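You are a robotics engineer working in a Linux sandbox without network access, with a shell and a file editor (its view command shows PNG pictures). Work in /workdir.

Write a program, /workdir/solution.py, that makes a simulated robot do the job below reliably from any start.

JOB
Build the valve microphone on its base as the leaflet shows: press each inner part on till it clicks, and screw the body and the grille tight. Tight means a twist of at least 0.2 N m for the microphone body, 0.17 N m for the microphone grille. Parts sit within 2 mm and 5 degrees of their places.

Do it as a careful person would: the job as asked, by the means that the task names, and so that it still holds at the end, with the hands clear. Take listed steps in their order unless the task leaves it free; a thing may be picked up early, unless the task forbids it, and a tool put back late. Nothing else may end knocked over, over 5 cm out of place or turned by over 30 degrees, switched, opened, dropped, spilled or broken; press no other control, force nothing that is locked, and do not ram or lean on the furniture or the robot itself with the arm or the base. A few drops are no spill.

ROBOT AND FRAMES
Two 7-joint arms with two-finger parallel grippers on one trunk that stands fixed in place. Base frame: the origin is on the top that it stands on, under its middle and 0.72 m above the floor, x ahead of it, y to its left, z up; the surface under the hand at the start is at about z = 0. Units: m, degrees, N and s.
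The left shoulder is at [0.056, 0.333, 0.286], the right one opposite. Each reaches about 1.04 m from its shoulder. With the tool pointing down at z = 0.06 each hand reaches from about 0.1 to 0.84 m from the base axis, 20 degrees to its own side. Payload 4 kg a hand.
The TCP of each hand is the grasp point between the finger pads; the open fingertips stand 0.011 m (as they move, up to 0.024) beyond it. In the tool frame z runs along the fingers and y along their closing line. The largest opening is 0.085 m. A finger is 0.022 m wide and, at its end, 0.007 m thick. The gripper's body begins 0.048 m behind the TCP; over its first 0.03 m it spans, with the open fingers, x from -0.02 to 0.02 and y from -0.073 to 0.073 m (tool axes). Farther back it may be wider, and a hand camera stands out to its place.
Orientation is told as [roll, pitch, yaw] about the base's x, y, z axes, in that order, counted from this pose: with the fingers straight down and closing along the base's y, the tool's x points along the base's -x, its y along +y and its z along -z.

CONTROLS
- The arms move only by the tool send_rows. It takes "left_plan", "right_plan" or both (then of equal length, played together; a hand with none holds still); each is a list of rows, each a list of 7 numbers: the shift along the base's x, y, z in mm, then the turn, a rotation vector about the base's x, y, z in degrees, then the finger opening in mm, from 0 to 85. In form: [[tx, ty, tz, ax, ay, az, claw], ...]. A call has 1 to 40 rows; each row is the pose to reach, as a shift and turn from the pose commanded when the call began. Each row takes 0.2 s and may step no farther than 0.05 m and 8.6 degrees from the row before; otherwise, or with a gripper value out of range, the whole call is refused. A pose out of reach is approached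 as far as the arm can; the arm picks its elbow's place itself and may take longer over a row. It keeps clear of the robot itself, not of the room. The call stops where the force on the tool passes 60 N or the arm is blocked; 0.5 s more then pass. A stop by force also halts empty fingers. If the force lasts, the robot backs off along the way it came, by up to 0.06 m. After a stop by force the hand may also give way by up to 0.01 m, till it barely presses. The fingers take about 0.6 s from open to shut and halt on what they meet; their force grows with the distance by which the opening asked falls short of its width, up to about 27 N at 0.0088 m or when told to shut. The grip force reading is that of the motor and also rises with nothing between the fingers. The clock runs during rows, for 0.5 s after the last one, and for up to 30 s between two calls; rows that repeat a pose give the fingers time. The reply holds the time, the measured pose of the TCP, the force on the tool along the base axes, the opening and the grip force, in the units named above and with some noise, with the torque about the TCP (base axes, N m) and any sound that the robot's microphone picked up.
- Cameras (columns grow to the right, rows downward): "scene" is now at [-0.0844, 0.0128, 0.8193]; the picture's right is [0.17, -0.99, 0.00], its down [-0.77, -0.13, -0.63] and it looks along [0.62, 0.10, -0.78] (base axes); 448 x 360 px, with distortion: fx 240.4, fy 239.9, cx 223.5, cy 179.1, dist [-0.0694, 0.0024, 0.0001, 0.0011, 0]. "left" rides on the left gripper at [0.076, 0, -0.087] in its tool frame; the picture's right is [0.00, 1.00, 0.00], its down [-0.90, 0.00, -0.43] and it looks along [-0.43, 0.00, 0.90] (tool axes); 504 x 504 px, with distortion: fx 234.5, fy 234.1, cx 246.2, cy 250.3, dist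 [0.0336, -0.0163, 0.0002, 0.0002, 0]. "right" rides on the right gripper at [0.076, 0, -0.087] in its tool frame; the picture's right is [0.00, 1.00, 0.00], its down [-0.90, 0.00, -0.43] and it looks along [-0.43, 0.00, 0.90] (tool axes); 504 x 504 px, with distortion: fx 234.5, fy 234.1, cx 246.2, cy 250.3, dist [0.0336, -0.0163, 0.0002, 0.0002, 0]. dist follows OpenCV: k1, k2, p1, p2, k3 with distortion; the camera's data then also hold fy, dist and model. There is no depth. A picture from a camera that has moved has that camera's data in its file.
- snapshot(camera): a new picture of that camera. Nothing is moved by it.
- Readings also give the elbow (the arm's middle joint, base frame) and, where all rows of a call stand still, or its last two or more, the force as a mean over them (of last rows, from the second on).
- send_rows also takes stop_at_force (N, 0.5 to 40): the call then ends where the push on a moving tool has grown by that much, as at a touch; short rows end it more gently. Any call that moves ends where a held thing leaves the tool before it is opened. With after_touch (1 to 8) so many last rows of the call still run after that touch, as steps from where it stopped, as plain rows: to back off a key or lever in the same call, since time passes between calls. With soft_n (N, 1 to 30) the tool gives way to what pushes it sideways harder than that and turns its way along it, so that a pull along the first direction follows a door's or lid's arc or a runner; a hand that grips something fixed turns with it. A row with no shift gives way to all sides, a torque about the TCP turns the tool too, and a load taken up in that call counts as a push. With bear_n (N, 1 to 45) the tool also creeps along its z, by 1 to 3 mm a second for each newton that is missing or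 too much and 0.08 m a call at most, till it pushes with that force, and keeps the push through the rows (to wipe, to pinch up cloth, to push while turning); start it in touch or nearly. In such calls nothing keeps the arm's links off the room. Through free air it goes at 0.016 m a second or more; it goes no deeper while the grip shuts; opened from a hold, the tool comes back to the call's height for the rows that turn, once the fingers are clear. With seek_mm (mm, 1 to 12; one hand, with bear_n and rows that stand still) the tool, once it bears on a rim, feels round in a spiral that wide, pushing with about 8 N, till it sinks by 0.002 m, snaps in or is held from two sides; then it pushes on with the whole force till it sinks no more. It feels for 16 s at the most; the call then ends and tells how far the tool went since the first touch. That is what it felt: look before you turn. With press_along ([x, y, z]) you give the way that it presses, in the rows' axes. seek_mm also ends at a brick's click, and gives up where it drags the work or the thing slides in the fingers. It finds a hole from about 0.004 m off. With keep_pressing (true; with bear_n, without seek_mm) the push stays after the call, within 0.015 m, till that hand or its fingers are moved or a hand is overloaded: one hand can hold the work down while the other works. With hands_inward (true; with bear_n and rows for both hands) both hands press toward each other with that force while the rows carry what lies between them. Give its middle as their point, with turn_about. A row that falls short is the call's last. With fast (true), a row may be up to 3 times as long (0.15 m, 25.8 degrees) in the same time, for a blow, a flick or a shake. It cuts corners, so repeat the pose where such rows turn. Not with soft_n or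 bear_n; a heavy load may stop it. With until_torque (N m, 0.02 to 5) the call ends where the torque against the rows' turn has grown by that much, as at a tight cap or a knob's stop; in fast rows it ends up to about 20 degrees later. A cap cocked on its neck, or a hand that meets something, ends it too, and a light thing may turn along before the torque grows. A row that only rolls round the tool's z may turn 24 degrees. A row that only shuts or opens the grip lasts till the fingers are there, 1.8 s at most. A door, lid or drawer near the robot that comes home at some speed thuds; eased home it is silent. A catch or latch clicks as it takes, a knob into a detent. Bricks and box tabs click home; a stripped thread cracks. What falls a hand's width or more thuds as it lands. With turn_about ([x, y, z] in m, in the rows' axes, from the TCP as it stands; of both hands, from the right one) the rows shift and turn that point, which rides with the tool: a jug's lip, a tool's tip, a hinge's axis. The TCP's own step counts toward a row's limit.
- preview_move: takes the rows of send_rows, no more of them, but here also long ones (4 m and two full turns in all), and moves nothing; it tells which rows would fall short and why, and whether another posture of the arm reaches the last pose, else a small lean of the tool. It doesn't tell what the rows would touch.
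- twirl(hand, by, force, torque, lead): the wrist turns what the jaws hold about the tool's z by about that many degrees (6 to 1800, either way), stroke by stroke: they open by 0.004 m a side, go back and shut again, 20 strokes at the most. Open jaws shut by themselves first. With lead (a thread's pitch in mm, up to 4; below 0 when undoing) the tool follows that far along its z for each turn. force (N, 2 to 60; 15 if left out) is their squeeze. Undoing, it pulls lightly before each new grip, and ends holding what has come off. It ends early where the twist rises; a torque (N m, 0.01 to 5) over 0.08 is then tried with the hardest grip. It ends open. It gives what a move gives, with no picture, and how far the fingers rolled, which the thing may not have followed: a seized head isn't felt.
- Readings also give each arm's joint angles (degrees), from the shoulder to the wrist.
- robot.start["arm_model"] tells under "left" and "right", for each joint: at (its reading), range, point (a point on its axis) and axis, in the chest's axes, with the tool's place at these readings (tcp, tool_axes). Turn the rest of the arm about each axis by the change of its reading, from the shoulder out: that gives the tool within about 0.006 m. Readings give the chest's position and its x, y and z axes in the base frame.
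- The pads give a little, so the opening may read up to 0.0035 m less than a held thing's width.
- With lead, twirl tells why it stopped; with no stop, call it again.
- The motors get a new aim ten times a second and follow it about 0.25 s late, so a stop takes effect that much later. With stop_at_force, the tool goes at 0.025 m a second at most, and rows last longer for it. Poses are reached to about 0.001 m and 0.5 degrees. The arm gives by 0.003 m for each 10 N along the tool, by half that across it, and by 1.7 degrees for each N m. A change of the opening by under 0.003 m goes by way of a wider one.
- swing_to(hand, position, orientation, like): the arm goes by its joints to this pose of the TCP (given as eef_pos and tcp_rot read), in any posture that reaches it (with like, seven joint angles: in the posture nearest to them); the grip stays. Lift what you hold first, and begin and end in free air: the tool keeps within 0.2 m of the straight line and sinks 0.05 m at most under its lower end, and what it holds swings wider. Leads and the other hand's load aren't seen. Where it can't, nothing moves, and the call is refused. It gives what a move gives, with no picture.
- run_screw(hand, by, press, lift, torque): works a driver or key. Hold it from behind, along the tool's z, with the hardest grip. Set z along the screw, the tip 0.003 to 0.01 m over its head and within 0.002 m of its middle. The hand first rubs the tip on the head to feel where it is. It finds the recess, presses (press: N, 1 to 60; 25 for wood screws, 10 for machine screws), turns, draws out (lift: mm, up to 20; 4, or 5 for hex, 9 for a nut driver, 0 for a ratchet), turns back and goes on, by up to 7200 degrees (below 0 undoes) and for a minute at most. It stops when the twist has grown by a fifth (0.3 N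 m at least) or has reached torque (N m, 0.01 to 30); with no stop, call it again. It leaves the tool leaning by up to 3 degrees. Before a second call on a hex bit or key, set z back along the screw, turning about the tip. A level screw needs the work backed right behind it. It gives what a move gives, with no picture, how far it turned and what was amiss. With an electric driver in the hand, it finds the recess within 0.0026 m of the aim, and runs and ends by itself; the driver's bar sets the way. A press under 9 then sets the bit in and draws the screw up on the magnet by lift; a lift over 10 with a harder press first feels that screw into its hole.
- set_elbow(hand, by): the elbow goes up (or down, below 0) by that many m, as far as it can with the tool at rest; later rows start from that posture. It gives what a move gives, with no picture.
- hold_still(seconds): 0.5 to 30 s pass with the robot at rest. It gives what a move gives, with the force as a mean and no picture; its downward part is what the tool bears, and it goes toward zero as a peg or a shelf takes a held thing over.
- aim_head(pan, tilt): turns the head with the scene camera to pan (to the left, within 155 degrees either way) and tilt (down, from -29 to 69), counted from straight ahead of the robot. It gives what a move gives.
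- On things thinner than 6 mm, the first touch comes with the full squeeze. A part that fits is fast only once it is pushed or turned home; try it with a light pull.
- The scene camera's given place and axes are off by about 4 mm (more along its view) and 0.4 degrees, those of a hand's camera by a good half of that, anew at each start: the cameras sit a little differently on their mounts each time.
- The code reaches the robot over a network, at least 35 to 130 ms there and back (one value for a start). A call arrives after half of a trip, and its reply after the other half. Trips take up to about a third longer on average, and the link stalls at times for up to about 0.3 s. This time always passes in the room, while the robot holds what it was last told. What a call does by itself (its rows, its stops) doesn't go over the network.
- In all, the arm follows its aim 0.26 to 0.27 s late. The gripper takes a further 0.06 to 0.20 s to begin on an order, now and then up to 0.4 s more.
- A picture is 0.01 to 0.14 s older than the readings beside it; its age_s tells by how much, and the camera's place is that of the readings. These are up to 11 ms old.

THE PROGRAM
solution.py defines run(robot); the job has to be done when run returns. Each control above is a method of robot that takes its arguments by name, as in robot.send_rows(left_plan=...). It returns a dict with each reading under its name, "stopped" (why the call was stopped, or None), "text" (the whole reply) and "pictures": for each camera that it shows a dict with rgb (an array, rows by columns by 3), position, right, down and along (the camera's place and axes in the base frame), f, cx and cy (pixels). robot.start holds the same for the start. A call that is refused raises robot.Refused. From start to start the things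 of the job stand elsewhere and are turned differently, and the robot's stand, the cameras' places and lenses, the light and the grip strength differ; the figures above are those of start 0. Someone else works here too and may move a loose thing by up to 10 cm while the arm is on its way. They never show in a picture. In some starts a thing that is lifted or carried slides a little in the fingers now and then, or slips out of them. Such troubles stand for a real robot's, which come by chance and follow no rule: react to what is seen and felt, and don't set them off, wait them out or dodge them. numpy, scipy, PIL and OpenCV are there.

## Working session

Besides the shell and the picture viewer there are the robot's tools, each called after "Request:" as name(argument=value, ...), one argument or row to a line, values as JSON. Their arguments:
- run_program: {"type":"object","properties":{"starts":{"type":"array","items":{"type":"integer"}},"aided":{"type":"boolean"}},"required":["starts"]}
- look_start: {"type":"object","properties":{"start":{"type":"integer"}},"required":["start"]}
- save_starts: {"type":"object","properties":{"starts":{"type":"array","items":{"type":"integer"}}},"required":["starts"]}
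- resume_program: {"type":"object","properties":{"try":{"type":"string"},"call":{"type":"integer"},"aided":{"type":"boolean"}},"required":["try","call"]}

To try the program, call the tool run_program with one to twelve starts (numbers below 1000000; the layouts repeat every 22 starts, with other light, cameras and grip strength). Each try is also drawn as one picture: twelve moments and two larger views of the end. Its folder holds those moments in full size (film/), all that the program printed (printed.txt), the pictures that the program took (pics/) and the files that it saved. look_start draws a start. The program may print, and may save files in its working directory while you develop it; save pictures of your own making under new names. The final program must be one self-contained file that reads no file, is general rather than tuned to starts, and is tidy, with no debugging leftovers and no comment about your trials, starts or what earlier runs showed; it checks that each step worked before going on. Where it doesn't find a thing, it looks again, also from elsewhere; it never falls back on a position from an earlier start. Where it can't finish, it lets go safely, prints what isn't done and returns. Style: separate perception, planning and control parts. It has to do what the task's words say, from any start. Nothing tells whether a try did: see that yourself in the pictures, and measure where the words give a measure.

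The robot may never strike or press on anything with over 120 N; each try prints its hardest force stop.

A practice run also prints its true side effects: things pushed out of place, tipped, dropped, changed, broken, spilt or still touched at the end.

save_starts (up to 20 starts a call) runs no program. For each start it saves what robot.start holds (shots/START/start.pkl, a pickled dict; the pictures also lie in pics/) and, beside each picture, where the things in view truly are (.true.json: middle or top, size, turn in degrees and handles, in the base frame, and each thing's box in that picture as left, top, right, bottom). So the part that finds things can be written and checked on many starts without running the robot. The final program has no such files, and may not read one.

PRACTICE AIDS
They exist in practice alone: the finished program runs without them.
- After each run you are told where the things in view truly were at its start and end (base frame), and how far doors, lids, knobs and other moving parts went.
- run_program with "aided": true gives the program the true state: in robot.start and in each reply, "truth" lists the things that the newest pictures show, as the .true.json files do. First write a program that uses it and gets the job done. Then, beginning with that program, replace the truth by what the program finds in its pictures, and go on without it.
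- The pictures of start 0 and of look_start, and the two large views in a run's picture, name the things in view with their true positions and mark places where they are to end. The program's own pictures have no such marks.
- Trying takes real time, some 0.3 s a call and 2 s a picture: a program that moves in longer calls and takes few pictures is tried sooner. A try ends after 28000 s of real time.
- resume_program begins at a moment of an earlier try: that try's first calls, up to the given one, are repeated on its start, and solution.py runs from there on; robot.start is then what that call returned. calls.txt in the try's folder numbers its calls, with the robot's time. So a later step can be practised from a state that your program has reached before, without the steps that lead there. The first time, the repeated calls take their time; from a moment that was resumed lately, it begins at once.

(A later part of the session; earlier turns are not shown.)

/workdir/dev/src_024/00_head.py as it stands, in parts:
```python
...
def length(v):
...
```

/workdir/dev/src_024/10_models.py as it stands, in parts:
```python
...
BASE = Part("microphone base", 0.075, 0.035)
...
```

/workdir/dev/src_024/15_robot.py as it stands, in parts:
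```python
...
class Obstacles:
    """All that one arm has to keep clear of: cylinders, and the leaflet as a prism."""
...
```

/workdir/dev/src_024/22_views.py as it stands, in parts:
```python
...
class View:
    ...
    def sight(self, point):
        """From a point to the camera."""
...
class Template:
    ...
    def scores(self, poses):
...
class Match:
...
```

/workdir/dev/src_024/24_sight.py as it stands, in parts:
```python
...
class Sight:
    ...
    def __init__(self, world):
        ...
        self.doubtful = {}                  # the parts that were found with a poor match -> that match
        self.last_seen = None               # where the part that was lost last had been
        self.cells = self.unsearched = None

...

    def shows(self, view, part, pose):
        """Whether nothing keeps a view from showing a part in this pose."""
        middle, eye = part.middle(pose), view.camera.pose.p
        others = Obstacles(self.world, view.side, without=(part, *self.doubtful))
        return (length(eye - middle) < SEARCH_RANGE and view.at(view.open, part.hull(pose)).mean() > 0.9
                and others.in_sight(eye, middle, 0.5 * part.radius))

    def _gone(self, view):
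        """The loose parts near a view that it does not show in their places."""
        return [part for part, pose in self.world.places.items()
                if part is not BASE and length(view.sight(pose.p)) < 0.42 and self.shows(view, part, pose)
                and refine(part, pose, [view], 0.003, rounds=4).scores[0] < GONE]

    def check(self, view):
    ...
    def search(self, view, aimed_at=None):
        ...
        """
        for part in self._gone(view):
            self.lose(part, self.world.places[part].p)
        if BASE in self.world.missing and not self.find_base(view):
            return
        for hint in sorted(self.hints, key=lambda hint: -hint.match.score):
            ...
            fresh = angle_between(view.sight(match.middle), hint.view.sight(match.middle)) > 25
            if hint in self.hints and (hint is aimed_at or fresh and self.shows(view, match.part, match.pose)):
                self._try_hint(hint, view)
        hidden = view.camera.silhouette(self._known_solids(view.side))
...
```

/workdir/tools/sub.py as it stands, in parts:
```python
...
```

View /workdir/dev/x60.png

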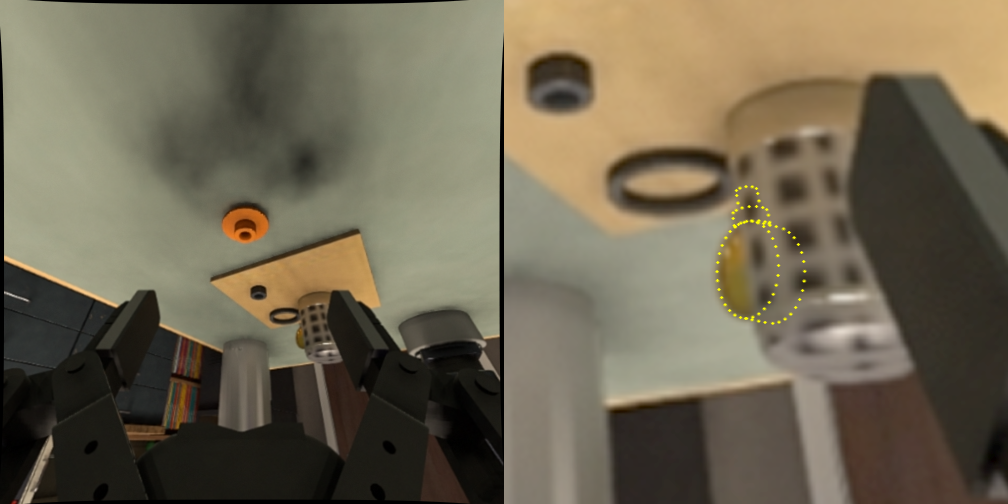

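```bash
cd /workdir && python3 - <<'E'
import sys; sys.path.insert(0,'tools')
from sub import *
sub('24_sight.py','''        self.last_seen = None               # where''','''        self.misses = []                    # (eye, place) of the views that did not show a part in its place
        self.last_seen = None               # where''')
sub('24_sight.py','''    def shows(self, view, part, pose):
        """Whether nothing keeps a view from showing a part in this pose."""
        middle, eye = part.middle(pose), view.camera.pose.p
        others = Obstacles(self.world, view.side, without=(part, *self.doubtful))
''','''    def shows(self, view, part, pose, through=()):
        """Whether nothing keeps a view from showing a part in this pose. Some parts may be looked through."""
        middle, eye = part.middle(pose), view.camera.pose.p
        others = Obstacles(self.world, view.side, without=(part, *through))
''')
sub('24_sight.py','''    def _gone(self, view):
        """The loose parts near a view that it does not show in their places."""
        return [part for part, pose in self.world.places.items()
                if part is not BASE and length(view.sight(pose.p)) < 0.42 and self.shows(view, part, pose)
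                and refine(part, pose, [view], 0.003, rounds=4).scores[0] < GONE]
''','''    def _missed_before(self, view, place):
        """Whether a part was missed in this place from here, and has turned out to be there after all."""
        return any(length(view.camera.pose.p - eye) < 0.03 and length(place - old) < 0.005 for eye, old in self.misses)

    def _gone(self, view):
        """The loose parts near a view that it does not show in their places."""
        return [part for part, pose in self.world.places.items()
                if part is not BASE and length(view.sight(pose.p)) < 0.42 and self.shows(view, part, pose)
                and not self._missed_before(view, pose.p)
                and refine(part, pose, [view], 0.003, rounds=4).scores[0] < GONE]
''')
sub('24_sight.py','''        for part in self._gone(view):
            self.lose(part, self.world.places[part].p)
''','''        for part in self._gone(view):
            self.misses.append((view.camera.pose.p, self.world.places[part].p))
            self.lose(part, self.world.places[part].p)
''')
sub('24_sight.py','''            if hint in self.hints and (hint is aimed_at or fresh and self.shows(view, match.part, match.pose)):
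''','''            shown = hint is aimed_at or fresh and self.shows(view, match.part, match.pose, through=self.doubtful)
            if shown and hint in self.hints:
''')
E
grep -n "shows(" src/*.py; n=$(grep -n "====== microphone capsule" runs/025_start208/log.txt | cut -d: -f1); sed -n "$n,1201p" runs/025_start208/log.txt | cut -c1-230
```

```text
src/24_sight.py:113:    def shows(self, view, part, pose, through=()):
src/24_sight.py:127:                if part is not BASE and length(view.sight(pose.p)) < 0.42 and self.shows(view, part, pose)
src/24_sight.py:178:            shown = hint is aimed_at or fresh and self.shows(view, match.part, match.pose, through=self.doubtful)
# ====== microphone capsule {'name': 'microphone capsule', 'centre': [0.128, 0.177, 0.024], 'size': [0.034, 0.014, 0.048], 'yaw': -61.0, 'tilt': 0, 'foot_top_z': [0.0, 0.048]}
620 t=1604.1 swing_to l   p=[0.4127,0.2848,0.1713] r=[-19.8,1.6,83.8] F=[0.2,0.4,-0.8] M=[0.0,-0.03,-0.01] o=0.0 q=[1,7,-5,133,-3,20,92] 
621 t=1605.5 swing_to l   p=[0.4125,0.2844,0.1308] r=[-19.7,1.6,83.8] F=[-0.3,-0.2,-0.4] M=[0.03,0.05,-0.05] o=0.0 q=[4,13,-2,137,-7,10,96] 
622 t=1607.5  l 3x[0.0,0.0,0.0,0.0,0.0,0.0,85.0]  p=[0.4125,0.2843,0.1309] r=[-19.7,1.6,83.8] F=[-0.6,-0.8,0.2] M=[0.01,-0.03,0.0] o=0.0845 q=[4,13,-2,137,-7,10,96] 
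623 snapshot left badge
# settle base True [1.16] err=[-0.3, -0.5, -0.5] tilt 0/0
# badge from 180 None true 83.0
624 t=1614.0 swing_to l   p=[0.5354,0.1181,0.1863] r=[-0.2,0.0,169.0] F=[-0.4,-0.6,0.3] M=[-0.01,-0.02,-0.05] o=0.0845 q=[24,34,0,81,0,64,-13] 
625 t=1615.2 swing_to l   p=[0.5351,0.118,0.1466] r=[-0.2,-0.1,168.9] F=[-0.1,0.1,0.1] M=[-0.01,0.01,-0.01] o=0.0845 q=[24,37,0,85,0,58,-13] 
626 snapshot left badge
# settle base True [1.1] err=[-0.7, -0.9, -0.5] tilt 0/0
# badge from 270 None true 83.0
627 t=1616.7 swing_to l   p=[0.4857,0.2167,0.2007] r=[0.2,0.1,-175.6] F=[1.4,-0.1,0.4] M=[-0.04,0.03,0.01] o=0.0845 q=[15,24,0,97,0,59,-19] 
628 t=1618.3 swing_to l   p=[0.5407,0.3571,0.1753] r=[-0.2,-0.2,-151.2] F=[-0.2,-0.1,-0.3] M=[-0.04,0.02,-0.04] o=0.0845 q=[-3,31,1,91,0,59,-25] 
629 snapshot left badge
# settle base True [1.02] err=[-1.1, -0.8, -0.5] tilt 0/0
# badge from 90 82.58570170156814 true 83.0
630 t=1619.3 swing_to l   p=[0.5405,0.3567,0.1758] r=[-0.2,-0.1,-151.2] F=[-0.3,0.2,-0.5] M=[0.03,0.01,0.02] o=0.0845 q=[-3,30,1,91,0,59,-25] 
631 snapshot left badge
# settle base True [1.03] err=[-1.2, -0.9, -0.5] tilt 0/0
# badge from 83 82.95010356579124 true 83.0
632 t=1623.5 swing_to l   p=[0.1504,0.112,0.1553] r=[16.5,-18.8,71.0] F=[-0.5,-0.1,-0.1] M=[-0.05,-0.02,0.04] o=0.0845 q=[65,22,-2,117,0,66,38] 
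633 snapshot left look microphone capsule
634 t=1628.1 swing_to l   p=[0.149,0.2394,0.1536] r=[-16.5,-19.0,156.5] F=[-0.1,-0.2,-0.2] M=[0.06,-0.02,0.01] o=0.0845 q=[57,11,1,136,5,58,-33] 
635 snapshot left look microphone capsule
# settle capsule True [0.81, 1.09] err=[-0.5, -0.2, -0.0] tilt 0/0
# grasp ('left', 5.5, 0.012, 0.036, 'slant 30', None, 0.0) 0.1s
636 t=1631.3 swing_to l   p=[0.148,0.1395,0.121] r=[-0.2,-30.0,118.4] F=[0.8,0.2,0.5] M=[0.0,-0.01,0.01] o=0.0845 q=[63,28,-1,120,0,62,-2] 
637 t=1632.9  l 3x[0.0,0.0,0.0,0.0,0.0,0.0,36.0]  p=[0.1478,0.139,0.1211] r=[-0.2,-29.9,117.9] F=[-0.3,-0.1,0.0] M=[-0.01,0.01,-0.03] o=0.036 q=[63,28,-2,120,0,62,-2] 
638 snapshot left pre microphone capsule
# settle capsule True [0.84] err=[-0.5, -0.1, -0.0] tilt 0/0
639 t=1634.3  l 3x[-9.4,18.0,-34.9,0.0,0.2,0.8,36.0]  p=[0.1375,0.1576,0.0864] r=[0.1,-30.2,118.5] F=[0.0,-0.7,1.0] M=[0.05,0.04,-0.01] o=0.036 q=[62,32,-2,125,-1,53,-2] 
640 snapshot left pre microphone capsule
# settle capsule True [0.94] err=[-0.3, -0.1, -0.0] tilt 0/0
641 t=1636.5  l 7x[-4.8,9.9,-20.9,0.0,0.0,0.0,36.0] {'stop_at_force': 3.0} p=[0.1331,0.1675,0.0655] r=[0.1,-30.2,118.5] F=[-0.3,-0.3,-0.4] M=[-0.03,-0.01,-0.02] o=0.036 q=[62,35,-2,128,0,48,-2] 
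642 t=1638.3  l 6x[-4.3,7.0,-13.8,0.0,0.0,0.0,36.0] {'stop_at_force': 3.0} p=[0.1295,0.1741,0.052] r=[0.1,-30.2,118.5] F=[0.3,0.1,0.5] M=[0.01,-0.02,0.01] o=0.036 q=[62,36,-2,130,0,44,-2] 
643 t=1639.9  l 3x[0.0,0.0,0.0,0.0,0.0,0.0,2.0]  p=[0.1296,0.174,0.052] r=[0.1,-30.2,119.0] F=[0.1,-0.4,-0.2] M=[0.02,0.03,0.0] o=0.012 q=[62,36,-2,130,-1,44,-2] 
644 t=1641.3  l 4x[0.0,0.0,30.0,0.0,0.0,0.0,2.0]  p=[0.1297,0.1741,0.0812] r=[0.1,-30.2,119.0] F=[-0.7,0.6,-1.3] M=[0.02,-0.03,0.0] o=0.012 q=[62,32,-2,129,-1,50,-2] 
645 t=1643.1 swing_to l   p=[0.1296,0.1744,0.1615] r=[0.1,-30.2,119.0] F=[-0.4,-0.1,-0.5] M=[0.03,-0.02,0.03] o=0.012 q=[61,20,-3,124,-1,66,-2] 
646 t=1647.1 swing_to l   p=[0.4628,0.2313,0.3172] r=[13.0,15.2,-149.5] F=[-0.7,-0.1,0.2] M=[-0.02,-0.01,-0.01] o=0.012 q=[22,1,8,107,1,52,-44] 
647 t=1648.9 swing_to l   p=[0.5029,0.2238,0.2032] r=[12.9,15.3,-149.5] F=[0.1,0.3,-0.1] M=[-0.02,0.02,-0.03] o=0.012 q=[16,15,3,115,1,31,-43] 
648 snapshot left base
# held capsule err=[-8.3, -1.5, 11.6] tilt 47/33
# settle base True [0.93] err=[-0.6, -0.6, -0.5] tilt 0/0
649 t=1652.6 swing_to l   p=[0.6201,0.18,0.3804] r=[0.0,11.0,164.8] F=[-0.2,-0.3,-0.4] M=[0.03,-0.02,0.05] o=0.012 q=[14,30,-2,54,1,85,0] 
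650 t=1655.8 swing_to l   p=[0.5999,0.2207,0.2291] r=[-0.2,-30.0,113.2] F=[0.0,-0.7,0.5] M=[0.0,0.0,0.03] o=0.012 q=[22,54,0,43,22,104,46] 
651 t=1657.1  l 4x[-0.2,0.3,-13.1,0.0,0.0,0.0,2.0] {'stop_at_force': 3.0} p=[0.5994,0.2212,0.2202] r=[-0.2,-30.0,113.2] F=[-0.3,0.8,1.4] M=[0.01,0.03,-0.03] o=0.012 q=[22,54,0,45,21,103,45] ['stopped in row 4 (left hand): the forc
652 t=1658.3  l 4x[0.3,-0.2,-4.2,0.0,0.0,0.0,2.0] {'stop_at_force': 3.0} p=[0.5995,0.2211,0.2202] r=[-0.2,-30.0,113.2] F=[-0.3,0.7,0.4] M=[0.04,0.0,0.0] o=0.012 q=[22,54,0,45,21,103,45] ['stopped in row 3 (left hand): the force on
653 t=1665.2  l 6x[0.0,0.0,0.0,0.0,0.0,0.0,2.0] {'bear_n': 18,'seek_mm': 4,'press_along': [0.0,0.0,-1.0]} p=[0.5989,0.227,0.212] r=[-0.2,-30.3,113.4] F=[-0.4,-0.1,1.0] M=[0.0,0.01,0.0] o=0.012 q=[22,54,0,46,22,102,44] ['the left t
654 t=1666.5  l 3x[0.0,0.0,17.0,0.0,0.0,0.0,2.0]  p=[0.5991,0.2267,0.2288] r=[-0.2,-30.2,113.4] F=[-0.4,0.4,0.2] M=[-0.03,0.0,0.01] o=0.012 q=[22,53,0,44,22,104,46] 
655 t=1668.5 swing_to l   p=[0.6145,0.2046,0.2503] r=[0.0,0.0,129.0] F=[0.1,0.8,-0.4] M=[-0.04,-0.05,0.01] o=0.012 q=[12,38,-2,62,1,80,38] 
656 t=1669.6 swing_to l   p=[0.6151,0.2041,0.2103] r=[0.0,0.0,129.0] F=[0.6,-0.1,-1.1] M=[-0.01,0.02,0.0] o=0.012 q=[12,40,0,67,0,73,38] 
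657 snapshot left base
# held capsule err=[-3.0, 3.6, 14.3] tilt 30/15
# settle base True [1.14] err=[-0.7, -0.1, -0.5] tilt 0/0
658 t=1672.4 swing_to l   p=[0.6077,0.2191,0.2664] r=[-1.0,-29.0,112.9] F=[0.4,-0.4,0.0] M=[-0.03,0.02,0.0] o=0.012 q=[23,53,2,37,21,109,49] 
659 t=1673.5 swing_to l   p=[0.5994,0.2218,0.2295] r=[-0.2,-30.0,113.0] F=[-0.2,-0.5,0.1] M=[-0.01,0.0,0.0] o=0.012 q=[23,53,2,44,20,104,46] 
660 t=1675.0  l 4x[0.2,-0.3,-13.5,0.0,0.0,0.0,2.0] {'stop_at_force': 3.0} p=[0.5999,0.2214,0.2199] r=[-0.1,-30.1,113.0] F=[0.1,-0.4,1.5] M=[0.06,-0.01,0.01] o=0.012 q=[23,54,2,45,20,103,46] ['stopped in row 4 (left hand): the forc
661 t=1676.2  l 3x[-0.2,0.1,-3.9,0.0,0.0,0.0,2.0] {'stop_at_force': 3.0} p=[0.5999,0.2213,0.2199] r=[-0.1,-30.1,113.0] F=[-0.3,-0.4,0.9] M=[0.0,0.0,-0.01] o=0.012 q=[23,54,2,45,20,103,46] ['stopped in row 3 (left hand): the force 
662 t=1683.2  l 6x[0.0,0.0,0.0,0.0,0.0,0.0,2.0] {'bear_n': 18,'seek_mm': 7,'press_along': [0.0,0.0,-1.0]} p=[0.5962,0.2233,0.2117] r=[-0.2,-30.6,112.7] F=[-0.9,0.4,2.1] M=[0.02,0.02,0.02] o=0.012 q=[23,54,2,47,20,101,45] ['the lef
663 t=1684.4  l 3x[0.0,0.0,17.3,0.0,0.0,0.0,2.0]  p=[0.596,0.2235,0.2284] r=[-0.2,-30.6,112.7] F=[-0.3,-0.4,-0.8] M=[-0.01,0.01,0.02] o=0.012 q=[23,53,2,45,21,103,46] 
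664 t=1688.6 swing_to l   p=[0.5319,0.2679,0.2909] r=[-19.9,1.5,83.8] F=[0.0,0.6,-0.8] M=[0.01,-0.01,0.04] o=0.012 q=[6,11,-1,101,-2,48,90] 
665 t=1690.1 swing_to l   p=[0.5317,0.2679,0.2107] r=[-19.9,1.5,83.8] F=[-0.1,0.2,0.0] M=[0.05,-0.03,0.03] o=0.012 q=[7,16,1,110,-3,34,92] 
666 snapshot left base
# held capsule err=[-4.7, 3.5, 13.5] tilt 37/25
# settle base True [1.05] err=[-1.1, -0.2, -0.5] tilt 0/0
667 t=1692.9 swing_to l   p=[0.6401,0.33,0.2901] r=[-10.1,3.8,111.4] F=[0.0,0.4,-0.4] M=[0.0,0.04,0.0] o=0.012 q=[0,30,0,70,0,69,68] 
668 t=1695.6 swing_to l   p=[0.5997,0.2211,0.2286] r=[0.1,-30.2,112.7] F=[0.6,0.6,-1.2] M=[0.01,-0.02,0.0] o=0.012 q=[23,54,0,44,21,104,46] 
# PRINT Trying again: the microphone capsule did not click.
669 t=1699.5 swing_to l   p=[0.448,0.278,0.2653] r=[-0.1,-29.8,-164.9] F=[-0.1,-0.8,0.7] M=[0.0,0.0,0.0] o=0.012 q=[2,34,1,74,-8,100,-15] 
670 t=1701.8 swing_to l   p=[0.424,0.2709,0.082] r=[-0.1,-30.1,-165.0] F=[0.1,0.5,0.0] M=[0.01,0.0,0.04] o=0.012 q=[2,46,1,92,-9,72,-12] 
671 t=1702.8  l 2x[-0.5,0.0,-16.0,-0.1,-0.1,0.1,2.0]  p=[0.4231,0.2708,0.0659] r=[0.0,-29.7,-165.1] F=[0.4,-0.4,0.5] M=[0.0,0.03,0.02] o=0.012 q=[2,47,0,92,-9,70,-11] 
672 t=1703.9  l 16x[0.4,0.1,-21.9,0.0,0.0,0.0,2.0] {'stop_at_force': 2.0} p=[0.423,0.2708,0.0659] r=[0.0,-29.8,-165.1] F=[-0.3,0.9,2.0] M=[0.0,0.03,-0.03] o=0.012 q=[2,47,0,92,-9,70,-11] ['stopped in row 3 (left hand): the force o
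673 t=1705.0  l 16x[0.5,0.1,-21.9,0.0,0.0,0.0,2.0] {'stop_at_force': 2.0} p=[0.4231,0.2708,0.0659] r=[0.0,-29.8,-165.1] F=[0.4,0.4,-0.3] M=[-0.03,0.01,0.02] o=0.012 q=[2,47,0,92,-9,70,-11] ['stopped in row 3 (left hand): the force
674 t=1706.4  l 3x[0.0,0.0,0.0,0.0,0.0,0.0,36.0]  p=[0.4231,0.2708,0.0658] r=[0.0,-29.8,-165.1] F=[-0.4,0.5,-0.3] M=[0.02,0.01,0.02] o=0.0361 q=[2,47,0,92,-9,70,-11] 
675 t=1708.2  l 6x[38.4,10.2,69.4,0.0,0.0,0.0,36.0]  p=[0.4619,0.282,0.1356] r=[0.0,-29.8,-165.1] F=[-0.8,-0.3,-0.4] M=[-0.04,0.02,-0.01] o=0.0361 q=[1,44,1,81,-8,84,-12] 
676 t=1710.5 swing_to l   p=[0.4631,0.2599,0.126] r=[-16.7,-19.1,-146.6] F=[0.3,0.8,0.6] M=[0.01,0.01,-0.02] o=0.0361 q=[9,43,0,83,0,79,-40] 
677 t=1712.1  l 3x[0.0,0.0,0.0,0.0,0.0,0.0,85.0]  p=[0.463,0.2597,0.126] r=[-16.7,-19.1,-146.7] F=[-0.3,0.3,-0.5] M=[0.0,-0.01,-0.02] o=0.0854 q=[9,43,0,83,0,79,-40] 
678 snapshot left look microphone capsule
# GONE [('capsule', 'err=[-15.0, -39.0, 17.0] tilt 0/92')]
# GONE [('capsule', 'err=[-15.0, -39.0, 17.0] tilt 0/92')]
# LOSE capsule {'name': 'microphone capsule', 'centre': [0.435, 0.309, 0.007], 'size': [0.034, 0.014, 0.048], 'yaw': -115.0, 'tilt': 92, 'foot_top_z': [-0.001, 0.015]}
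# searched 0.3s missing ['capsule'] hints [('capsule', 1.19)] unsearched 428
679 t=1715.1 swing_to l   p=[0.3596,0.4322,0.1667] r=[0.0,0.1,-143.0] F=[0.1,-0.2,0.0] M=[0.01,-0.01,0.01] o=0.0854 q=[-18,13,1,122,0,45,-18] 
680 snapshot left search
#   hint capsule 1.19 FOUND err=[0.3, 0.0, -0.8] tilt 90/92
# searched 0.5s missing [] hints [] unsearched 422
681 t=1718.0 swing_to l   p=[0.4393,0.4068,0.1137] r=[-0.1,-25.3,176.9] F=[0.3,-0.1,0.8] M=[0.0,0.03,0.01] o=0.0854 q=[-8,42,0,90,5,74,8] 
682 snapshot left look microphone capsule
683 t=1720.2 swing_to l   p=[0.4469,0.1909,0.1837] r=[0.1,-25.0,176.8] F=[0.0,0.6,-0.4] M=[0.0,0.06,0.01] o=0.0854 q=[15,38,0,80,-5,86,-11] 
684 t=1721.2 swing_to l   p=[0.4463,0.1923,0.1433] r=[0.1,-25.1,176.8] F=[-0.5,0.8,0.5] M=[-0.01,0.0,0.02] o=0.0854 q=[15,41,0,83,-5,80,-10] 
685 snapshot left look microphone capsule
# settle capsule True [1.09, 1.17] err=[0.5, 0.3, -0.0] tilt 90/92
686 t=1725.4 swing_to l   p=[0.3118,0.3307,0.1091] r=[-0.1,-0.2,-143.1] F=[0.0,-0.3,0.2] M=[0.03,-0.03,0.02] o=0.0854 q=[0,14,0,137,0,29,-36] 
687 snapshot left look microphone capsule
# settle capsule True [1.08, 1.16, 0.92] err=[0.4, 0.1, -0.1] tilt 90/92
# grasp ('left', 11.4, 0.034, 0.058, 'slant 90', None, 0.0) 0.0s
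688 t=1729.9 swing_to l   p=[0.4407,0.302,0.1467] r=[-2.5,-0.3,153.1] F=[0.6,0.5,0.0] M=[0.03,0.0,0.0] o=0.0854 q=[4,22,-2,113,4,45,18] 
689 t=1731.1 swing_to l   p=[0.4399,0.3016,0.1066] r=[-2.5,-0.3,153.1] F=[-0.3,-0.7,-0.4] M=[-0.04,-0.01,-0.01] o=0.0854 q=[5,26,-2,116,5,38,17] 
690 t=1732.7  l 3x[0.0,0.0,0.0,0.0,0.0,0.0,58.0]  p=[0.4399,0.3018,0.1065] r=[-2.5,-0.3,153.1] F=[-1.4,-0.9,-0.9] M=[-0.01,-0.01,-0.01] o=0.0583 q=[5,26,-2,116,5,37,17] 
691 snapshot left pre microphone capsule
# settle capsule True [1.05] err=[0.0, 0.3, -0.1] tilt 90/92
692 t=1734.1  l 3x[1.2,3.0,-47.6,-0.9,0.7,-0.1,58.0]  p=[0.4413,0.3051,0.0593] r=[-1.7,-0.7,153.1] F=[-0.7,0.0,0.3] M=[0.03,0.01,0.02] o=0.0583 q=[4,32,-1,118,5,30,17] 
693 snapshot left pre microphone capsule
# settle capsule True [0.87] err=[0.2, 0.5, -0.1] tilt 90/92
694 t=1736.3  l 7x[-0.1,0.2,-20.3,0.0,0.0,0.0,58.0] {'stop_at_force': 3.0} p=[0.4414,0.3046,0.039] r=[-1.7,-0.7,153.1] F=[-0.4,-0.1,-0.8] M=[-0.01,0.02,-0.03] o=0.0583 q=[4,35,-1,118,6,27,17] 
695 t=1737.9  l 5x[-0.2,1.0,-12.0,0.0,0.0,0.0,58.0] {'stop_at_force': 3.0} p=[0.4409,0.306,0.0267] r=[-1.7,-0.7,153.1] F=[0.1,0.7,0.9] M=[0.04,-0.01,0.0] o=0.0583 q=[4,37,-1,119,6,24,17] 
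696 t=1739.5  l 3x[0.0,0.0,0.0,0.0,0.0,0.0,24.0]  p=[0.4409,0.306,0.0268] r=[-1.7,-0.7,152.6] F=[-0.3,-0.1,0.3] M=[-0.03,0.01,-0.03] o=0.0339 q=[4,37,-1,119,6,24,17] 
697 t=1741.0  l 4x[0.0,0.0,30.0,0.0,0.0,0.0,24.0]  p=[0.4418,0.3055,0.058] r=[-1.7,-0.7,152.6] F=[-0.3,-0.5,-0.1] M=[0.01,-0.01,-0.02] o=0.0339 q=[4,33,-2,118,6,30,18] 
698 t=1743.1 swing_to l   p=[0.5099,0.2612,0.2045] r=[-13.2,15.2,127.2] F=[-0.4,-0.3,-0.5] M=[0.01,0.01,-0.03] o=0.0339 q=[6,14,-2,114,-1,31,44] 
699 snapshot left base
# held capsule err=[-0.2, -0.1, 0.0] tilt 75/75
# settle base True [1.06] err=[-0.8, -0.4, -0.5] tilt 0/0
700 t=1746.5 swing_to l   p=[0.62,0.4801,0.2904] r=[-11.0,0.0,103.7] F=[0.7,-0.5,-0.7] M=[0.01,-0.03,-0.01] o=0.0337 q=[-15,30,0,70,0,69,92] 
701 t=1749.1 swing_to l   p=[0.5858,0.3095,0.2176] r=[12.7,40.1,99.1] F=[0.0,1.1,0.1] M=[-0.04,0.01,0.01] o=0.0337 q=[-18,46,1,68,-36,89,112] 
702 t=1751.6 swing_to l   p=[0.6116,0.2436,0.2779] r=[5.7,88.3,90.9] F=[0.6,-0.2,-0.7] M=[-0.01,-0.01,-0.01] o=0.0337 q=[-22,62,-2,66,-70,108,131] 
703 t=1752.8 swing_to l   p=[0.6,0.2445,0.2072] r=[-106.8,89.8,-23.6] F=[0.0,-0.2,0.2] M=[0.02,-0.02,-0.02] o=0.0337 q=[-23,70,-3,65,-67,108,138] 
704 t=1754.2  l 4x[0.4,-0.1,-12.7,0.0,0.0,0.0,24.0] {'stop_at_force': 3.0} p=[0.6011,0.2446,0.1949] r=[-100.3,89.8,-17.2] F=[-0.8,0.1,-0.4] M=[0.02,-0.01,-0.02] o=0.0337 q=[-25,72,-8,64,-63,105,137] 
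705 t=1755.6  l 4x[-0.6,-0.2,-4.4,0.0,0.0,0.0,24.0] {'stop_at_force': 3.0} p=[0.5999,0.2443,0.1898] r=[-92.8,89.8,-9.7] F=[0.3,0.2,-0.6] M=[-0.02,-0.02,-0.02] o=0.0337 q=[-25,72,-8,64,-63,104,138] 
706 t=1756.8  l 3x[0.5,0.1,-3.3,0.0,0.0,0.0,24.0] {'stop_at_force': 3.0} p=[0.6011,0.2445,0.1875] r=[-90.6,89.8,-7.4] F=[-0.7,1.0,-0.7] M=[0.01,-0.02,-0.01] o=0.0337 q=[-25,73,-8,64,-63,104,138] 
707 t=1758.3  l 10x[-0.7,-0.1,-18.0,0.0,0.0,0.0,24.0] {'stop_at_force': 3.0} p=[0.6013,0.2446,0.1837] r=[-101.3,89.8,-18.1] F=[0.3,0.1,0.5] M=[-0.03,0.0,0.01] o=0.0337 q=[-25,73,-8,63,-63,104,138] ['stopped in row 5 (left hand): t
708 t=1759.4  l 9x[-0.9,-0.2,-14.2,0.0,0.0,0.0,24.0] {'stop_at_force': 3.0} p=[0.6014,0.2445,0.1837] r=[-104.5,89.8,-21.3] F=[0.6,0.0,1.3] M=[-0.06,-0.02,0.01] o=0.0337 q=[-25,73,-9,63,-63,104,138] ['stopped in row 3 (left hand): 
709 t=1762.4  l 6x[0.0,0.0,0.0,0.0,0.0,0.0,24.0] {'bear_n': 18,'seek_mm': 4,'press_along': [0.0,0.0,-1.0]} p=[0.6037,0.2449,0.1747] r=[-148.6,87.4,-65.0] F=[-0.3,-0.3,1.4] M=[-0.07,-0.01,-0.01] o=0.0337 q=[-26,76,-10,62,-63,105,13
710 t=1764.0  l 5x[0.0,0.0,32.0,0.0,0.0,0.0,24.0]  p=[0.604,0.2446,0.2066] r=[-148.3,87.5,-64.7] F=[-0.7,-0.9,-1.4] M=[-0.03,-0.02,0.02] o=0.0337 q=[-26,72,-12,64,-63,104,137] 
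< truncated lines 128-135 >
... r=[4.4,88.1,89.5] F=[0.1,0.3,-0.9] M=[0.03,0.02,0.01] o=0.0337 q=[-22,62,-3,66,-70,108,131] 
717 t=1778.6 swing_to l   p=[0.6008,0.245,0.2068] r=[154.7,89.9,-122.3] F=[0.9,-0.7,-1.2] M=[0.0,-0.02,0.01] o=0.0337 q=[-23,70,-3,64,-67,108,138] 
718 t=1780.0  l 4x[-0.1,-0.3,-12.3,0.0,0.0,0.0,24.0] {'stop_at_force': 3.0} p=[0.6009,0.245,0.1956] r=[119.6,90.0,-157.3] F=[-0.4,0.6,-0.3] M=[0.02,-0.03,0.0] o=0.0337 q=[-25,72,-8,64,-63,105,137] 
719 t=1781.4  l 4x[-0.3,-0.3,-5.1,0.0,0.0,0.0,24.0] {'stop_at_force': 3.0} p=[0.6009,0.2435,0.1902] r=[120.3,90.0,-156.7] F=[-1.2,0.0,-1.1] M=[-0.02,0.01,-0.02] o=0.0337 q=[-25,72,-8,64,-63,105,137] 
720 t=1782.6  l 3x[-0.2,1.2,-3.7,0.0,0.0,0.0,24.0] {'stop_at_force': 3.0} p=[0.6008,0.2449,0.1858] r=[126.9,90.0,-150.1] F=[-0.3,-0.1,-0.5] M=[-0.03,0.0,0.0] o=0.0337 q=[-25,73,-8,63,-63,105,138] 
721 t=1784.1  l 10x[-0.1,-0.2,-16.3,0.0,0.0,0.0,24.0] {'stop_at_force': 3.0} p=[0.6009,0.2446,0.1838] r=[164.3,89.9,-112.7] F=[-0.3,1.2,-0.6] M=[-0.01,-0.02,0.0] o=0.0337 q=[-25,73,-8,63,-63,104,138] ['stopped in row 4 (left hand)
722 t=1785.3  l 9x[-0.2,0.2,-14.3,0.0,0.0,0.0,24.0] {'stop_at_force': 3.0} p=[0.6009,0.2446,0.1837] r=[164.2,89.9,-112.8] F=[-0.2,-0.7,0.1] M=[-0.04,0.01,0.01] o=0.0337 q=[-25,73,-9,63,-63,104,138] ['stopped in row 3 (left hand): 
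723 t=1790.5  l 6x[0.0,0.0,0.0,0.0,0.0,0.0,24.0] {'bear_n': 18,'seek_mm': 7,'press_along': [0.0,0.0,-1.0]} p=[0.6038,0.2455,0.1747] r=[-151.7,87.2,-68.8] F=[0.3,0.7,2.7] M=[-0.02,-0.02,-0.03] o=0.0337 q=[-25,76,-10,61,-63,105,139]
724 t=1792.1  l 5x[0.0,0.0,32.0,0.0,0.0,0.0,24.0]  p=[0.6038,0.2457,0.2072] r=[-150.7,87.3,-67.8] F=[-0.3,-0.1,-0.8] M=[0.01,-0.04,0.0] o=0.0337 q=[-27,73,-14,62,-61,104,136] 
725 t=1800.1 swing_to l   p=[0.4701,0.2694,0.3568] r=[-13.3,15.0,127.0] F=[0.4,0.5,-1.5] M=[0.01,-0.04,-0.01] o=0.0337 q=[-5,0,-12,100,-1,59,44] 
726 t=1802.3 swing_to l   p=[0.511,0.2613,0.204] r=[-13.0,15.5,127.2] F=[-0.8,0.2,-0.5] M=[0.02,-0.01,-0.02] o=0.0337 q=[6,15,-2,114,-2,31,45] 
727 snapshot left base
# held capsule err=[0.9, -0.1, 0.5] tilt 74/73
# settle base True [1.06] err=[-0.9, -0.5, -0.5] tilt 0/0
728 t=1805.8 swing_to l   p=[0.6202,0.4805,0.29] r=[-10.8,-0.5,103.5] F=[0.5,-0.1,-1.1] M=[-0.02,-0.01,-0.01] o=0.0337 q=[-15,30,0,70,0,69,92] 
729 t=1808.4 swing_to l   p=[0.5857,0.3089,0.217] r=[12.8,40.0,99.1] F=[0.4,0.1,-0.6] M=[-0.03,-0.01,0.03] o=0.0337 q=[-18,46,1,68,-36,89,112] 
730 t=1810.9 swing_to l   p=[0.6117,0.2433,0.2784] r=[-5.0,88.3,80.1] F=[-0.1,-0.2,-0.5] M=[0.0,0.03,0.02] o=0.0337 q=[-22,62,-3,66,-70,108,131] 
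731 t=1812.1 swing_to l   p=[0.6014,0.2444,0.2073] r=[-3.4,89.9,79.4] F=[-0.2,0.3,-0.9] M=[0.01,-0.04,-0.04] o=0.0337 q=[-23,70,-4,64,-67,108,137] 
# PRINT Trying again: the microphone capsule did not click.
732 t=1814.7 swing_to l   p=[0.6937,0.283,0.2846] r=[47.3,66.5,151.2] F=[-0.3,0.7,-1.0] M=[-0.01,0.03,0.01] o=0.0337 q=[-24,56,-2,63,-69,92,103] 
733 t=1821.6 swing_to l   p=[0.4397,0.2998,0.2168] r=[-2.6,-0.3,153.0] F=[0.7,0.3,0.4] M=[0.0,0.01,-0.01] o=0.0337 q=[6,15,0,107,3,58,19] 
734 t=1823.9 swing_to l   p=[0.4411,0.3051,0.0563] r=[-2.6,-0.4,153.0] F=[0.1,-0.1,-0.1] M=[-0.01,-0.04,0.0] o=0.0337 q=[6,32,0,118,5,28,17] 
735 t=1824.9  l 2x[-0.1,0.2,-15.5,0.0,0.1,-0.0,24.0]  p=[0.4405,0.3059,0.0413] r=[-2.6,-0.4,153.0] F=[-0.5,-0.8,0.3] M=[0.01,-0.01,0.03] o=0.0337 q=[6,34,1,119,5,26,17] 
736 t=1827.8  l 17x[0.5,-0.6,-22.5,0.0,0.0,0.0,24.0] {'stop_at_force': 2.0} p=[0.4414,0.3049,0.0274] r=[-2.6,-0.3,153.0] F=[0.8,-0.9,-0.6] M=[-0.02,-0.01,-0.01] o=0.0337 q=[6,37,1,119,5,24,17] ['stopped in row 11 (left hand): the 
737 t=1828.9  l 7x[-0.4,0.4,-8.6,0.0,0.0,0.0,24.0] {'stop_at_force': 2.0} p=[0.4412,0.3049,0.0273] r=[-2.6,-0.4,153.0] F=[-0.2,0.6,1.0] M=[-0.01,0.02,0.0] o=0.0337 q=[6,37,1,119,5,24,17] ['stopped in row 3 (left hand): the force o
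738 t=1830.5  l 3x[0.0,0.0,0.0,0.0,0.0,0.0,58.0]  p=[0.4412,0.3049,0.0273] r=[-2.6,-0.4,153.0] F=[0.0,-0.3,0.2] M=[0.0,0.0,0.0] o=0.0585 q=[6,37,1,119,5,24,17] 
739 t=1832.3  l 6x[-1.2,-3.5,79.9,0.0,0.0,0.0,58.0]  p=[0.4408,0.3015,0.1071] r=[-2.6,-0.3,153.0] F=[0.9,-0.1,-0.3] M=[-0.01,0.01,0.01] o=0.0585 q=[6,26,0,116,4,38,17] 
# LOSE capsule {'name': 'microphone capsule', 'centre': [0.513, 0.265, 0.183], 'size': [0.034, 0.014, 0.048], 'yaw': -132.0, 'tilt': 73, 'foot_top_z': [0.166, 0.199]}
740 t=1834.9 swing_to l   p=[0.4556,0.2719,0.2908] r=[-0.1,-0.2,171.6] F=[0.4,0.8,-0.6] M=[0.03,0.08,0.02] o=0.0585 q=[10,14,2,94,0,73,1] 
741 t=1836.3  l 3x[0.0,0.0,0.0,0.0,0.0,0.0,85.0]  p=[0.4557,0.2719,0.2905] r=[-0.1,-0.2,171.6] F=[-0.5,-0.2,-0.6] M=[0.05,0.04,0.0] o=0.085 q=[10,14,2,94,0,73,1] 
742 snapshot left search
# searched 0.4s missing ['capsule'] hints [('capsule', 1.06)] unsearched 396
743 t=1841.6 swing_to l   p=[0.2945,0.3428,0.1668] r=[0.0,-0.2,-98.2] F=[0.0,0.2,-0.1] M=[0.03,-0.02,-0.02] o=0.085 q=[3,3,7,134,-1,43,-77] 
744 snapshot left search
#   hint capsule 1.06 FOUND err=[0.0, 0.0, 0.9] tilt 91/92
# searched 0.7s missing [] hints [] unsearched 392
745 t=1847.6 swing_to l   p=[0.4386,0.4057,0.1155] r=[0.2,-25.0,176.7] F=[-0.1,-0.2,0.8] M=[0.01,-0.01,-0.01] o=0.085 q=[-9,41,-1,90,5,74,8] 
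746 snapshot left look microphone capsule
747 t=1849.7 swing_to l   p=[0.4455,0.1907,0.1855] r=[-0.1,-24.9,176.8] F=[-0.5,0.3,0.6] M=[-0.01,-0.03,-0.01] o=0.085 q=[15,38,-1,80,-5,86,-11] 
748 t=1850.8 swing_to l   p=[0.4461,0.1906,0.1442] r=[-0.1,-25.0,176.8] F=[-0.1,-0.7,-0.8] M=[0.03,0.01,-0.04] o=0.085 q=[15,41,-1,83,-5,80,-11] 
749 snapshot left look microphone capsule
# settle capsule True [1.12, 1.15] err=[0.1, 0.4, -0.7] tilt 90/92
750 t=1855.0 swing_to l   p=[0.3102,0.301,0.1088] r=[-0.1,-0.1,136.9] F=[-1.3,0.0,0.0] M=[0.02,-0.02,0.0] o=0.085 q=[6,14,-1,137,1,29,36] 
751 snapshot left look microphone capsule
# settle capsule True [1.11, 1.16, 1.06] err=[0.2, 0.1, -0.8] tilt 91/92
# grasp ('left', 10.7, 0.034, 0.058, 'slant 90', None, 0.0) 0.0s
752 t=1858.2 swing_to l   p=[0.4427,0.3055,0.1463] r=[-0.1,-0.6,158.9] F=[0.3,0.9,-0.4] M=[-0.02,0.0,0.0] o=0.085 q=[4,22,0,112,0,46,17] 
753 t=1859.3 swing_to l   p=[0.4432,0.3053,0.1064] r=[-0.1,-0.6,158.8] F=[0.0,1.2,0.0] M=[0.0,0.05,0.02] o=0.085 q=[4,27,0,114,0,39,17] 
754 t=1860.9  l 3x[0.0,0.0,0.0,0.0,0.0,0.0,58.0]  p=[0.4431,0.3053,0.1064] r=[-0.1,-0.6,158.8] F=[-0.1,-0.7,0.2] M=[0.01,0.0,-0.02] o=0.0584 q=[4,27,0,114,0,39,17] 
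755 snapshot left pre microphone capsule
# settle capsule True [1.2] err=[0.2, 0.4, -0.8] tilt 91/92
756 t=1862.3  l 3x[-0.5,1.3,-48.1,-1.1,0.5,0.2,58.0]  p=[0.4422,0.306,0.0579] r=[0.9,-0.7,159.4] F=[0.1,-0.4,-0.5] M=[0.0,-0.01,-0.03] o=0.0584 q=[2,33,-1,117,-1,31,18] 
757 snapshot left pre microphone capsule
# GONE [('capsule', 'err=[-60.8, -30.6, -0.8] tilt 91/92')]
# GONE [('capsule', 'err=[-60.8, -30.6, -0.8] tilt 91/92')]
# LOSE capsule {'name': 'microphone capsule', 'centre': [0.496, 0.339, 0.007], 'size': [0.034, 0.014, 0.048], 'yaw': 157.0, 'tilt': 92, 'foot_top_z': [-0.001, 0.015]}
# searched 0.4s missing ['capsule'] hints [('capsule', 1.19)] unsearched 476
758 t=1864.1  l 3x[1.3,1.3,48.3,-0.2,-0.0,-0.4,58.0]  p=[0.4433,0.3077,0.1064] r=[1.3,-0.2,158.9] F=[-0.6,-0.3,-0.9] M=[-0.02,0.01,-0.01] o=0.0584 q=[1,27,-1,114,-1,39,19] 
759 t=1866.0 swing_to l   p=[0.504,0.4825,0.1668] r=[0.2,-0.2,-178.9] F=[1.0,0.7,0.4] M=[0.02,0.03,0.03] o=0.0584 q=[-19,30,0,94,0,57,18] 
760 t=1867.6  l 3x[0.0,0.0,0.0,0.0,0.0,0.0,85.0]  p=[0.504,0.4823,0.1667] r=[0.1,-0.2,-178.9] F=[-0.5,-0.4,0.2] M=[0.01,0.03,0.01] o=0.0855 q=[-19,30,0,94,0,57,18] 
761 snapshot left search
#   hint capsule 1.19 refuted err=[-14.6, -4.9, -1.0] tilt 90/92
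# searched 0.7s missing ['capsule'] hints [] unsearched 467
762 t=1872.7 swing_to l   p=[0.4279,0.2722,0.2821] r=[24.7,-2.1,83.3] F=[-0.5,-0.1,-0.1] M=[0.01,0.01,-0.02] o=0.0855 q=[8,29,-2,78,2,98,86] 
763 snapshot left search
# searched 0.1s missing ['capsule'] hints [] unsearched 414
764 t=1876.1 swing_to l   p=[0.4834,0.1815,0.3666] r=[-15.4,-12.6,31.9] F=[0.2,0.3,0.2] M=[0.0,0.03,0.04] o=0.0855 q=[15,5,-4,94,0,62,130] 
765 snapshot left search
# searched 0.1s missing ['capsule'] hints [] unsearched 368
766 t=1878.6 swing_to l   p=[0.2644,0.0723,0.2948] r=[-15.6,-12.9,-2.2] F=[0.7,-0.3,0.0] M=[-0.03,-0.01,0.0] o=0.0855 q=[49,-10,-1,121,-2,48,135] 
767 snapshot left search
# searched 0.4s missing ['capsule'] hints [] unsearched 321
768 t=1882.1 swing_to l   p=[0.5729,0.2932,0.3665] r=[-15.7,-12.8,47.2] F=[-0.6,-0.6,-0.5] M=[0.03,-0.01,0.07] o=0.0855 q=[4,13,0,84,0,63,131] 
769 snapshot left search
# searched 0.4s missing ['capsule'] hints [] unsearched 299
770 t=1887.3 swing_to l   p=[0.7087,0.4111,0.2749] r=[0.0,-0.3,130.5] F=[0.1,-0.3,0.9] M=[0.0,-0.05,0.03] o=0.0855 q=[-7,55,0,24,0,101,57] 
771 snapshot left search
# searched 0.1s missing ['capsule'] hints [('capsule', 0.8)] unsearched 295
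772 t=1891.9 swing_to l   p=[0.4426,0.2189,0.1854] r=[-0.3,0.1,140.9] F=[-0.1,-0.6,0.7] M=[0.0,0.0,0.02] o=0.0855 q=[15,20,-1,106,1,53,22] 
773 snapshot left search
#   hint capsule 0.8 FOUND err=[0.4, -0.0, -0.4] tilt 90/92
# searched 0.7s missing [] hints [] unsearched 295
774 t=1895.1 swing_to l   p=[0.5038,0.441,0.1138] r=[-0.1,-24.9,-178.2] F=[0.0,-0.1,0.4] M=[0.03,0.0,0.01] o=0.0855 q=[-11,49,0,73,4,83,8] 
775 snapshot left look microphone capsule
776 t=1897.4 swing_to l   p=[0.4908,0.2515,0.1882] r=[16.5,-18.8,138.7] F=[0.2,-0.8,-0.4] M=[-0.02,0.0,0.02] o=0.0855 q=[7,42,0,73,-4,90,32] 
777 t=1898.5 swing_to l   p=[0.4907,0.2514,0.1474] r=[16.6,-18.9,138.7] F=[-0.4,0.2,1.0] M=[-0.01,-0.02,0.01] o=0.0855 q=[7,44,-1,76,-3,84,32] 
778 snapshot left look microphone capsule
# settle capsule True [1.04, 1.13] err=[-0.0, 0.0, 0.1] tilt 93/92
779 t=1903.4 swing_to l   p=[0.4077,0.4189,0.1097] r=[0.0,0.1,96.6] F=[0.4,0.4,-1.0] M=[0.01,0.02,0.02] o=0.0855 q=[-16,24,-2,119,1,37,96] 
780 snapshot left look microphone capsule
# settle capsule True [1.05, 1.11, 1.05] err=[-0.2, 0.0, -0.1] tilt 93/92
# grasp ('left', 11.6, 0.034, 0.058, 'slant 90', None, 0.0) 0.0s
781 t=1913.3 swing_to l   p=[0.5024,0.3324,0.1467] r=[-0.2,2.7,-119.2] F=[-0.8,0.4,0.1] M=[-0.03,-0.01,0.03] o=0.0855 q=[2,28,1,102,2,49,-63] 
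782 t=1914.4 swing_to l   p=[0.5022,0.3326,0.1066] r=[-0.3,2.6,-119.3] F=[0.2,-0.3,0.4] M=[-0.03,-0.02,0.0] o=0.0855 q=[1,32,0,105,3,42,-64] 
783 t=1916.0  l 3x[0.0,0.0,0.0,0.0,0.0,0.0,58.0]  p=[0.5024,0.3326,0.1066] r=[-0.2,2.7,-119.3] F=[0.6,-0.5,0.3] M=[0.01,0.01,0.02] o=0.0582 q=[1,32,0,105,3,42,-64] 
784 snapshot left pre microphone capsule
# settle capsule True [0.95] err=[0.4, -0.1, -0.1] tilt 93/92
785 t=1917.5  l 3x[2.9,1.0,-48.1,1.0,1.5,0.3,58.0]  p=[0.5058,0.3334,0.0584] r=[-2.0,3.1,-119.0] F=[0.3,-0.7,0.2] M=[0.01,0.0,0.05] o=0.0582 q=[3,38,2,105,4,37,-66] 
786 snapshot left pre microphone capsule
# settle capsule True [0.88] err=[0.5, -0.4, -0.1] tilt 93/92
787 t=1919.5  l 6x[-0.6,1.4,-19.8,0.0,0.0,0.0,58.0] {'stop_at_force': 3.0} p=[0.5053,0.3345,0.0386] r=[-1.9,3.1,-119.0] F=[-0.4,0.7,-0.6] M=[0.0,0.01,0.02] o=0.0582 q=[3,40,2,106,4,34,-66] 
788 t=1921.1  l 5x[-0.2,1.1,-12.0,0.0,0.0,0.0,58.0] {'stop_at_force': 3.0} p=[0.505,0.3355,0.0266] r=[-1.9,3.1,-119.0] F=[-0.6,-0.1,0.1] M=[-0.04,0.01,0.0] o=0.0582 q=[3,41,2,106,4,33,-66] 
789 t=1922.7  l 3x[0.0,0.0,0.0,0.0,0.0,0.0,24.0]  p=[0.5051,0.3355,0.0267] r=[-1.9,3.1,-119.0] F=[0.5,0.3,0.6] M=[0.0,0.0,-0.01] o=0.0339 q=[3,41,2,106,4,33,-66] 
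790 t=1924.1  l 4x[0.0,0.0,30.0,0.0,0.0,0.0,24.0]  p=[0.5045,0.3356,0.0565] r=[-1.9,3.1,-119.0] F=[0.0,-1.0,-1.3] M=[0.05,0.0,0.01] o=0.0339 q=[3,38,2,106,4,37,-66] 
791 t=1926.5 swing_to l   p=[0.6404,0.33,0.2902] r=[10.3,2.9,-105.0] F=[0.7,-0.2,-0.6] M=[-0.02,-0.02,-0.04] o=0.0339 q=[1,30,1,70,-1,69,-74] 
792 t=1927.7 swing_to l   p=[0.6052,0.2491,0.2109] r=[0.2,0.2,-106.1] F=[-0.3,0.4,-0.4] M=[0.01,-0.03,0.01] o=0.0339 q=[9,37,1,72,0,71,-82] 
793 snapshot left base
# held capsule err=[0.2, -0.1, 0.7] tilt 90/89
# settle base True [1.15] err=[-0.6, -0.4, -0.5] tilt 0/0
794 t=1929.0 swing_to l   p=[0.6055,0.2491,0.2514] r=[0.2,0.2,-106.1] F=[1.2,-0.4,-1.4] M=[0.0,0.0,0.01] o=0.0339 q=[9,35,1,67,-1,77,-82] 
795 t=1933.5 swing_to l   p=[0.6208,0.2438,0.3342] r=[1.1,-87.2,-94.3] F=[-0.8,-0.7,0.1] M=[0.01,-0.03,0.0] o=0.0339 q=[-22,57,-2,65,-73,108,-55] 
796 t=1934.9 swing_to l   p=[0.6015,0.2445,0.2081] r=[-2.4,-89.8,-94.6] F=[-0.6,0.0,0.4] M=[0.02,0.03,-0.01] o=0.0339 q=[-22,70,-2,64,-68,108,-42] 
797 t=1936.3  l 4x[-0.6,0.1,-13.0,0.0,0.0,0.0,24.0] {'stop_at_force': 3.0} p=[0.6006,0.2443,0.1949] r=[-8.8,-89.8,-88.1] F=[-0.5,-1.2,0.5] M=[0.01,0.02,0.01] o=0.0339 q=[-24,72,-7,64,-64,105,-43] 
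798 t=1937.6  l 3x[0.3,0.3,-3.8,0.0,0.0,0.0,24.0] {'stop_at_force': 3.0} p=[0.6007,0.2448,0.1912] r=[-5.5,-89.8,-91.4] F=[-0.2,-0.2,-0.2] M=[0.01,-0.03,-0.01] o=0.0339 q=[-24,72,-7,64,-64,105,-42] 
799 t=1939.0  l 4x[0.2,-0.2,-4.1,0.0,0.0,0.0,24.0] {'stop_at_force': 3.0} p=[0.6008,0.2449,0.1873] r=[-9.1,-89.8,-87.8] F=[-1.2,0.3,1.0] M=[0.0,0.0,0.0] o=0.0339 q=[-24,73,-7,64,-64,105,-42] 
800 t=1941.2  l 10x[0.1,-0.3,-17.2,0.0,0.0,0.0,24.0] {'stop_at_force': 3.0} p=[0.601,0.2453,0.1761] r=[4.1,-89.6,-101.0] F=[2.2,0.4,-0.3] M=[0.06,-0.06,0.0] o=0.0339 q=[-24,74,-7,63,-64,105,-42] ['heard: snap','stopped in row 8 (l
801 t=1942.6  l 3x[0.0,0.0,0.0,0.0,0.0,0.0,50.0]  p=[0.601,0.2449,0.1769] r=[155.6,-89.8,107.5] F=[-0.2,0.0,-0.3] M=[0.01,0.01,-0.02] o=0.0505 q=[-24,74,-7,63,-64,105,-42] 
802 t=1944.2  l 5x[0.0,0.0,61.1,0.0,0.0,0.0,50.0]  p=[0.6003,0.2447,0.2378] r=[143.4,-89.8,119.7] F=[-0.3,0.2,1.3] M=[0.05,-0.03,0.01] o=0.0505 q=[-27,68,-12,65,-62,104,-47] 
803 t=1948.2 swing_to l   p=[0.5989,0.2246,0.3291] r=[0.0,-0.1,172.9] F=[0.4,-0.2,0.0] M=[0.04,0.02,0.01] o=0.0505 q=[10,34,-1,55,1,91,-4] 
804 t=1949.7 swing_to l   p=[0.5989,0.2243,0.2388] r=[0.0,-0.1,172.9] F=[-0.1,-0.2,-0.7] M=[-0.02,0.01,-0.01] o=0.0507 q=[10,36,-1,69,1,76,-4] 
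805 t=1951.3  l 3x[0.0,0.0,0.0,0.0,0.0,0.0,0.0]  p=[0.5988,0.2243,0.2384] r=[0.0,-0.1,172.9] F=[-0.8,-0.5,0.7] M=[0.01,0.01,0.0] o=0.0 q=[10,36,-1,69,1,76,-4] 
806 t=1952.4  l 2x[-0.4,0.3,-6.3,-0.0,-0.1,0.0,0.0]  p=[0.5977,0.2248,0.2327] r=[0.0,-0.1,172.9] F=[0.3,0.1,1.1] M=[-0.02,0.04,0.0] o=0.0 q=[10,36,-1,70,1,74,-4] 
807 t=1955.1  l 12x[0.7,-0.2,-20.6,0.0,0.0,0.0,0.0] {'stop_at_force': 3.0} p=[0.5987,0.2247,0.2163] r=[0.0,-0.1,172.9] F=[-0.1,0.4,0.9] M=[-0.01,0.03,-0.01] o=0.0 q=[10,37,-1,72,1,72,-4] ['stopped in row 11 (left hand): the force 
808 t=1956.3  l 4x[-0.3,-0.1,-4.2,0.0,0.0,0.0,0.0] {'stop_at_force': 3.0} p=[0.5987,0.2247,0.2163] r=[0.0,-0.1,172.9] F=[-0.3,0.7,0.8] M=[0.02,0.0,0.0] o=0.0 q=[10,37,-1,72,1,72,-4] ['stopped in row 3 (left hand): the force on the
809 t=1957.3  l 2x[-0.3,-0.1,30.8,-0.0,-0.1,0.0,0.0]  p=[0.5988,0.2247,0.2471] r=[-0.1,0.4,172.9] F=[-0.3,-0.4,0.3] M=[-0.01,-0.01,-0.02] o=0.0 q=[10,35,-1,68,1,76,-4] 
# TOP capsule -0.8
# ====== microphone grille {'name': 'microphone grille', 'centre': [0.193, 0.132, 0.046], 'size': [0.052, 0.052, 0.074], 'yaw': -14.0, 'tilt': 0, 'foot_top_z': [0.009, 0.084]}
```

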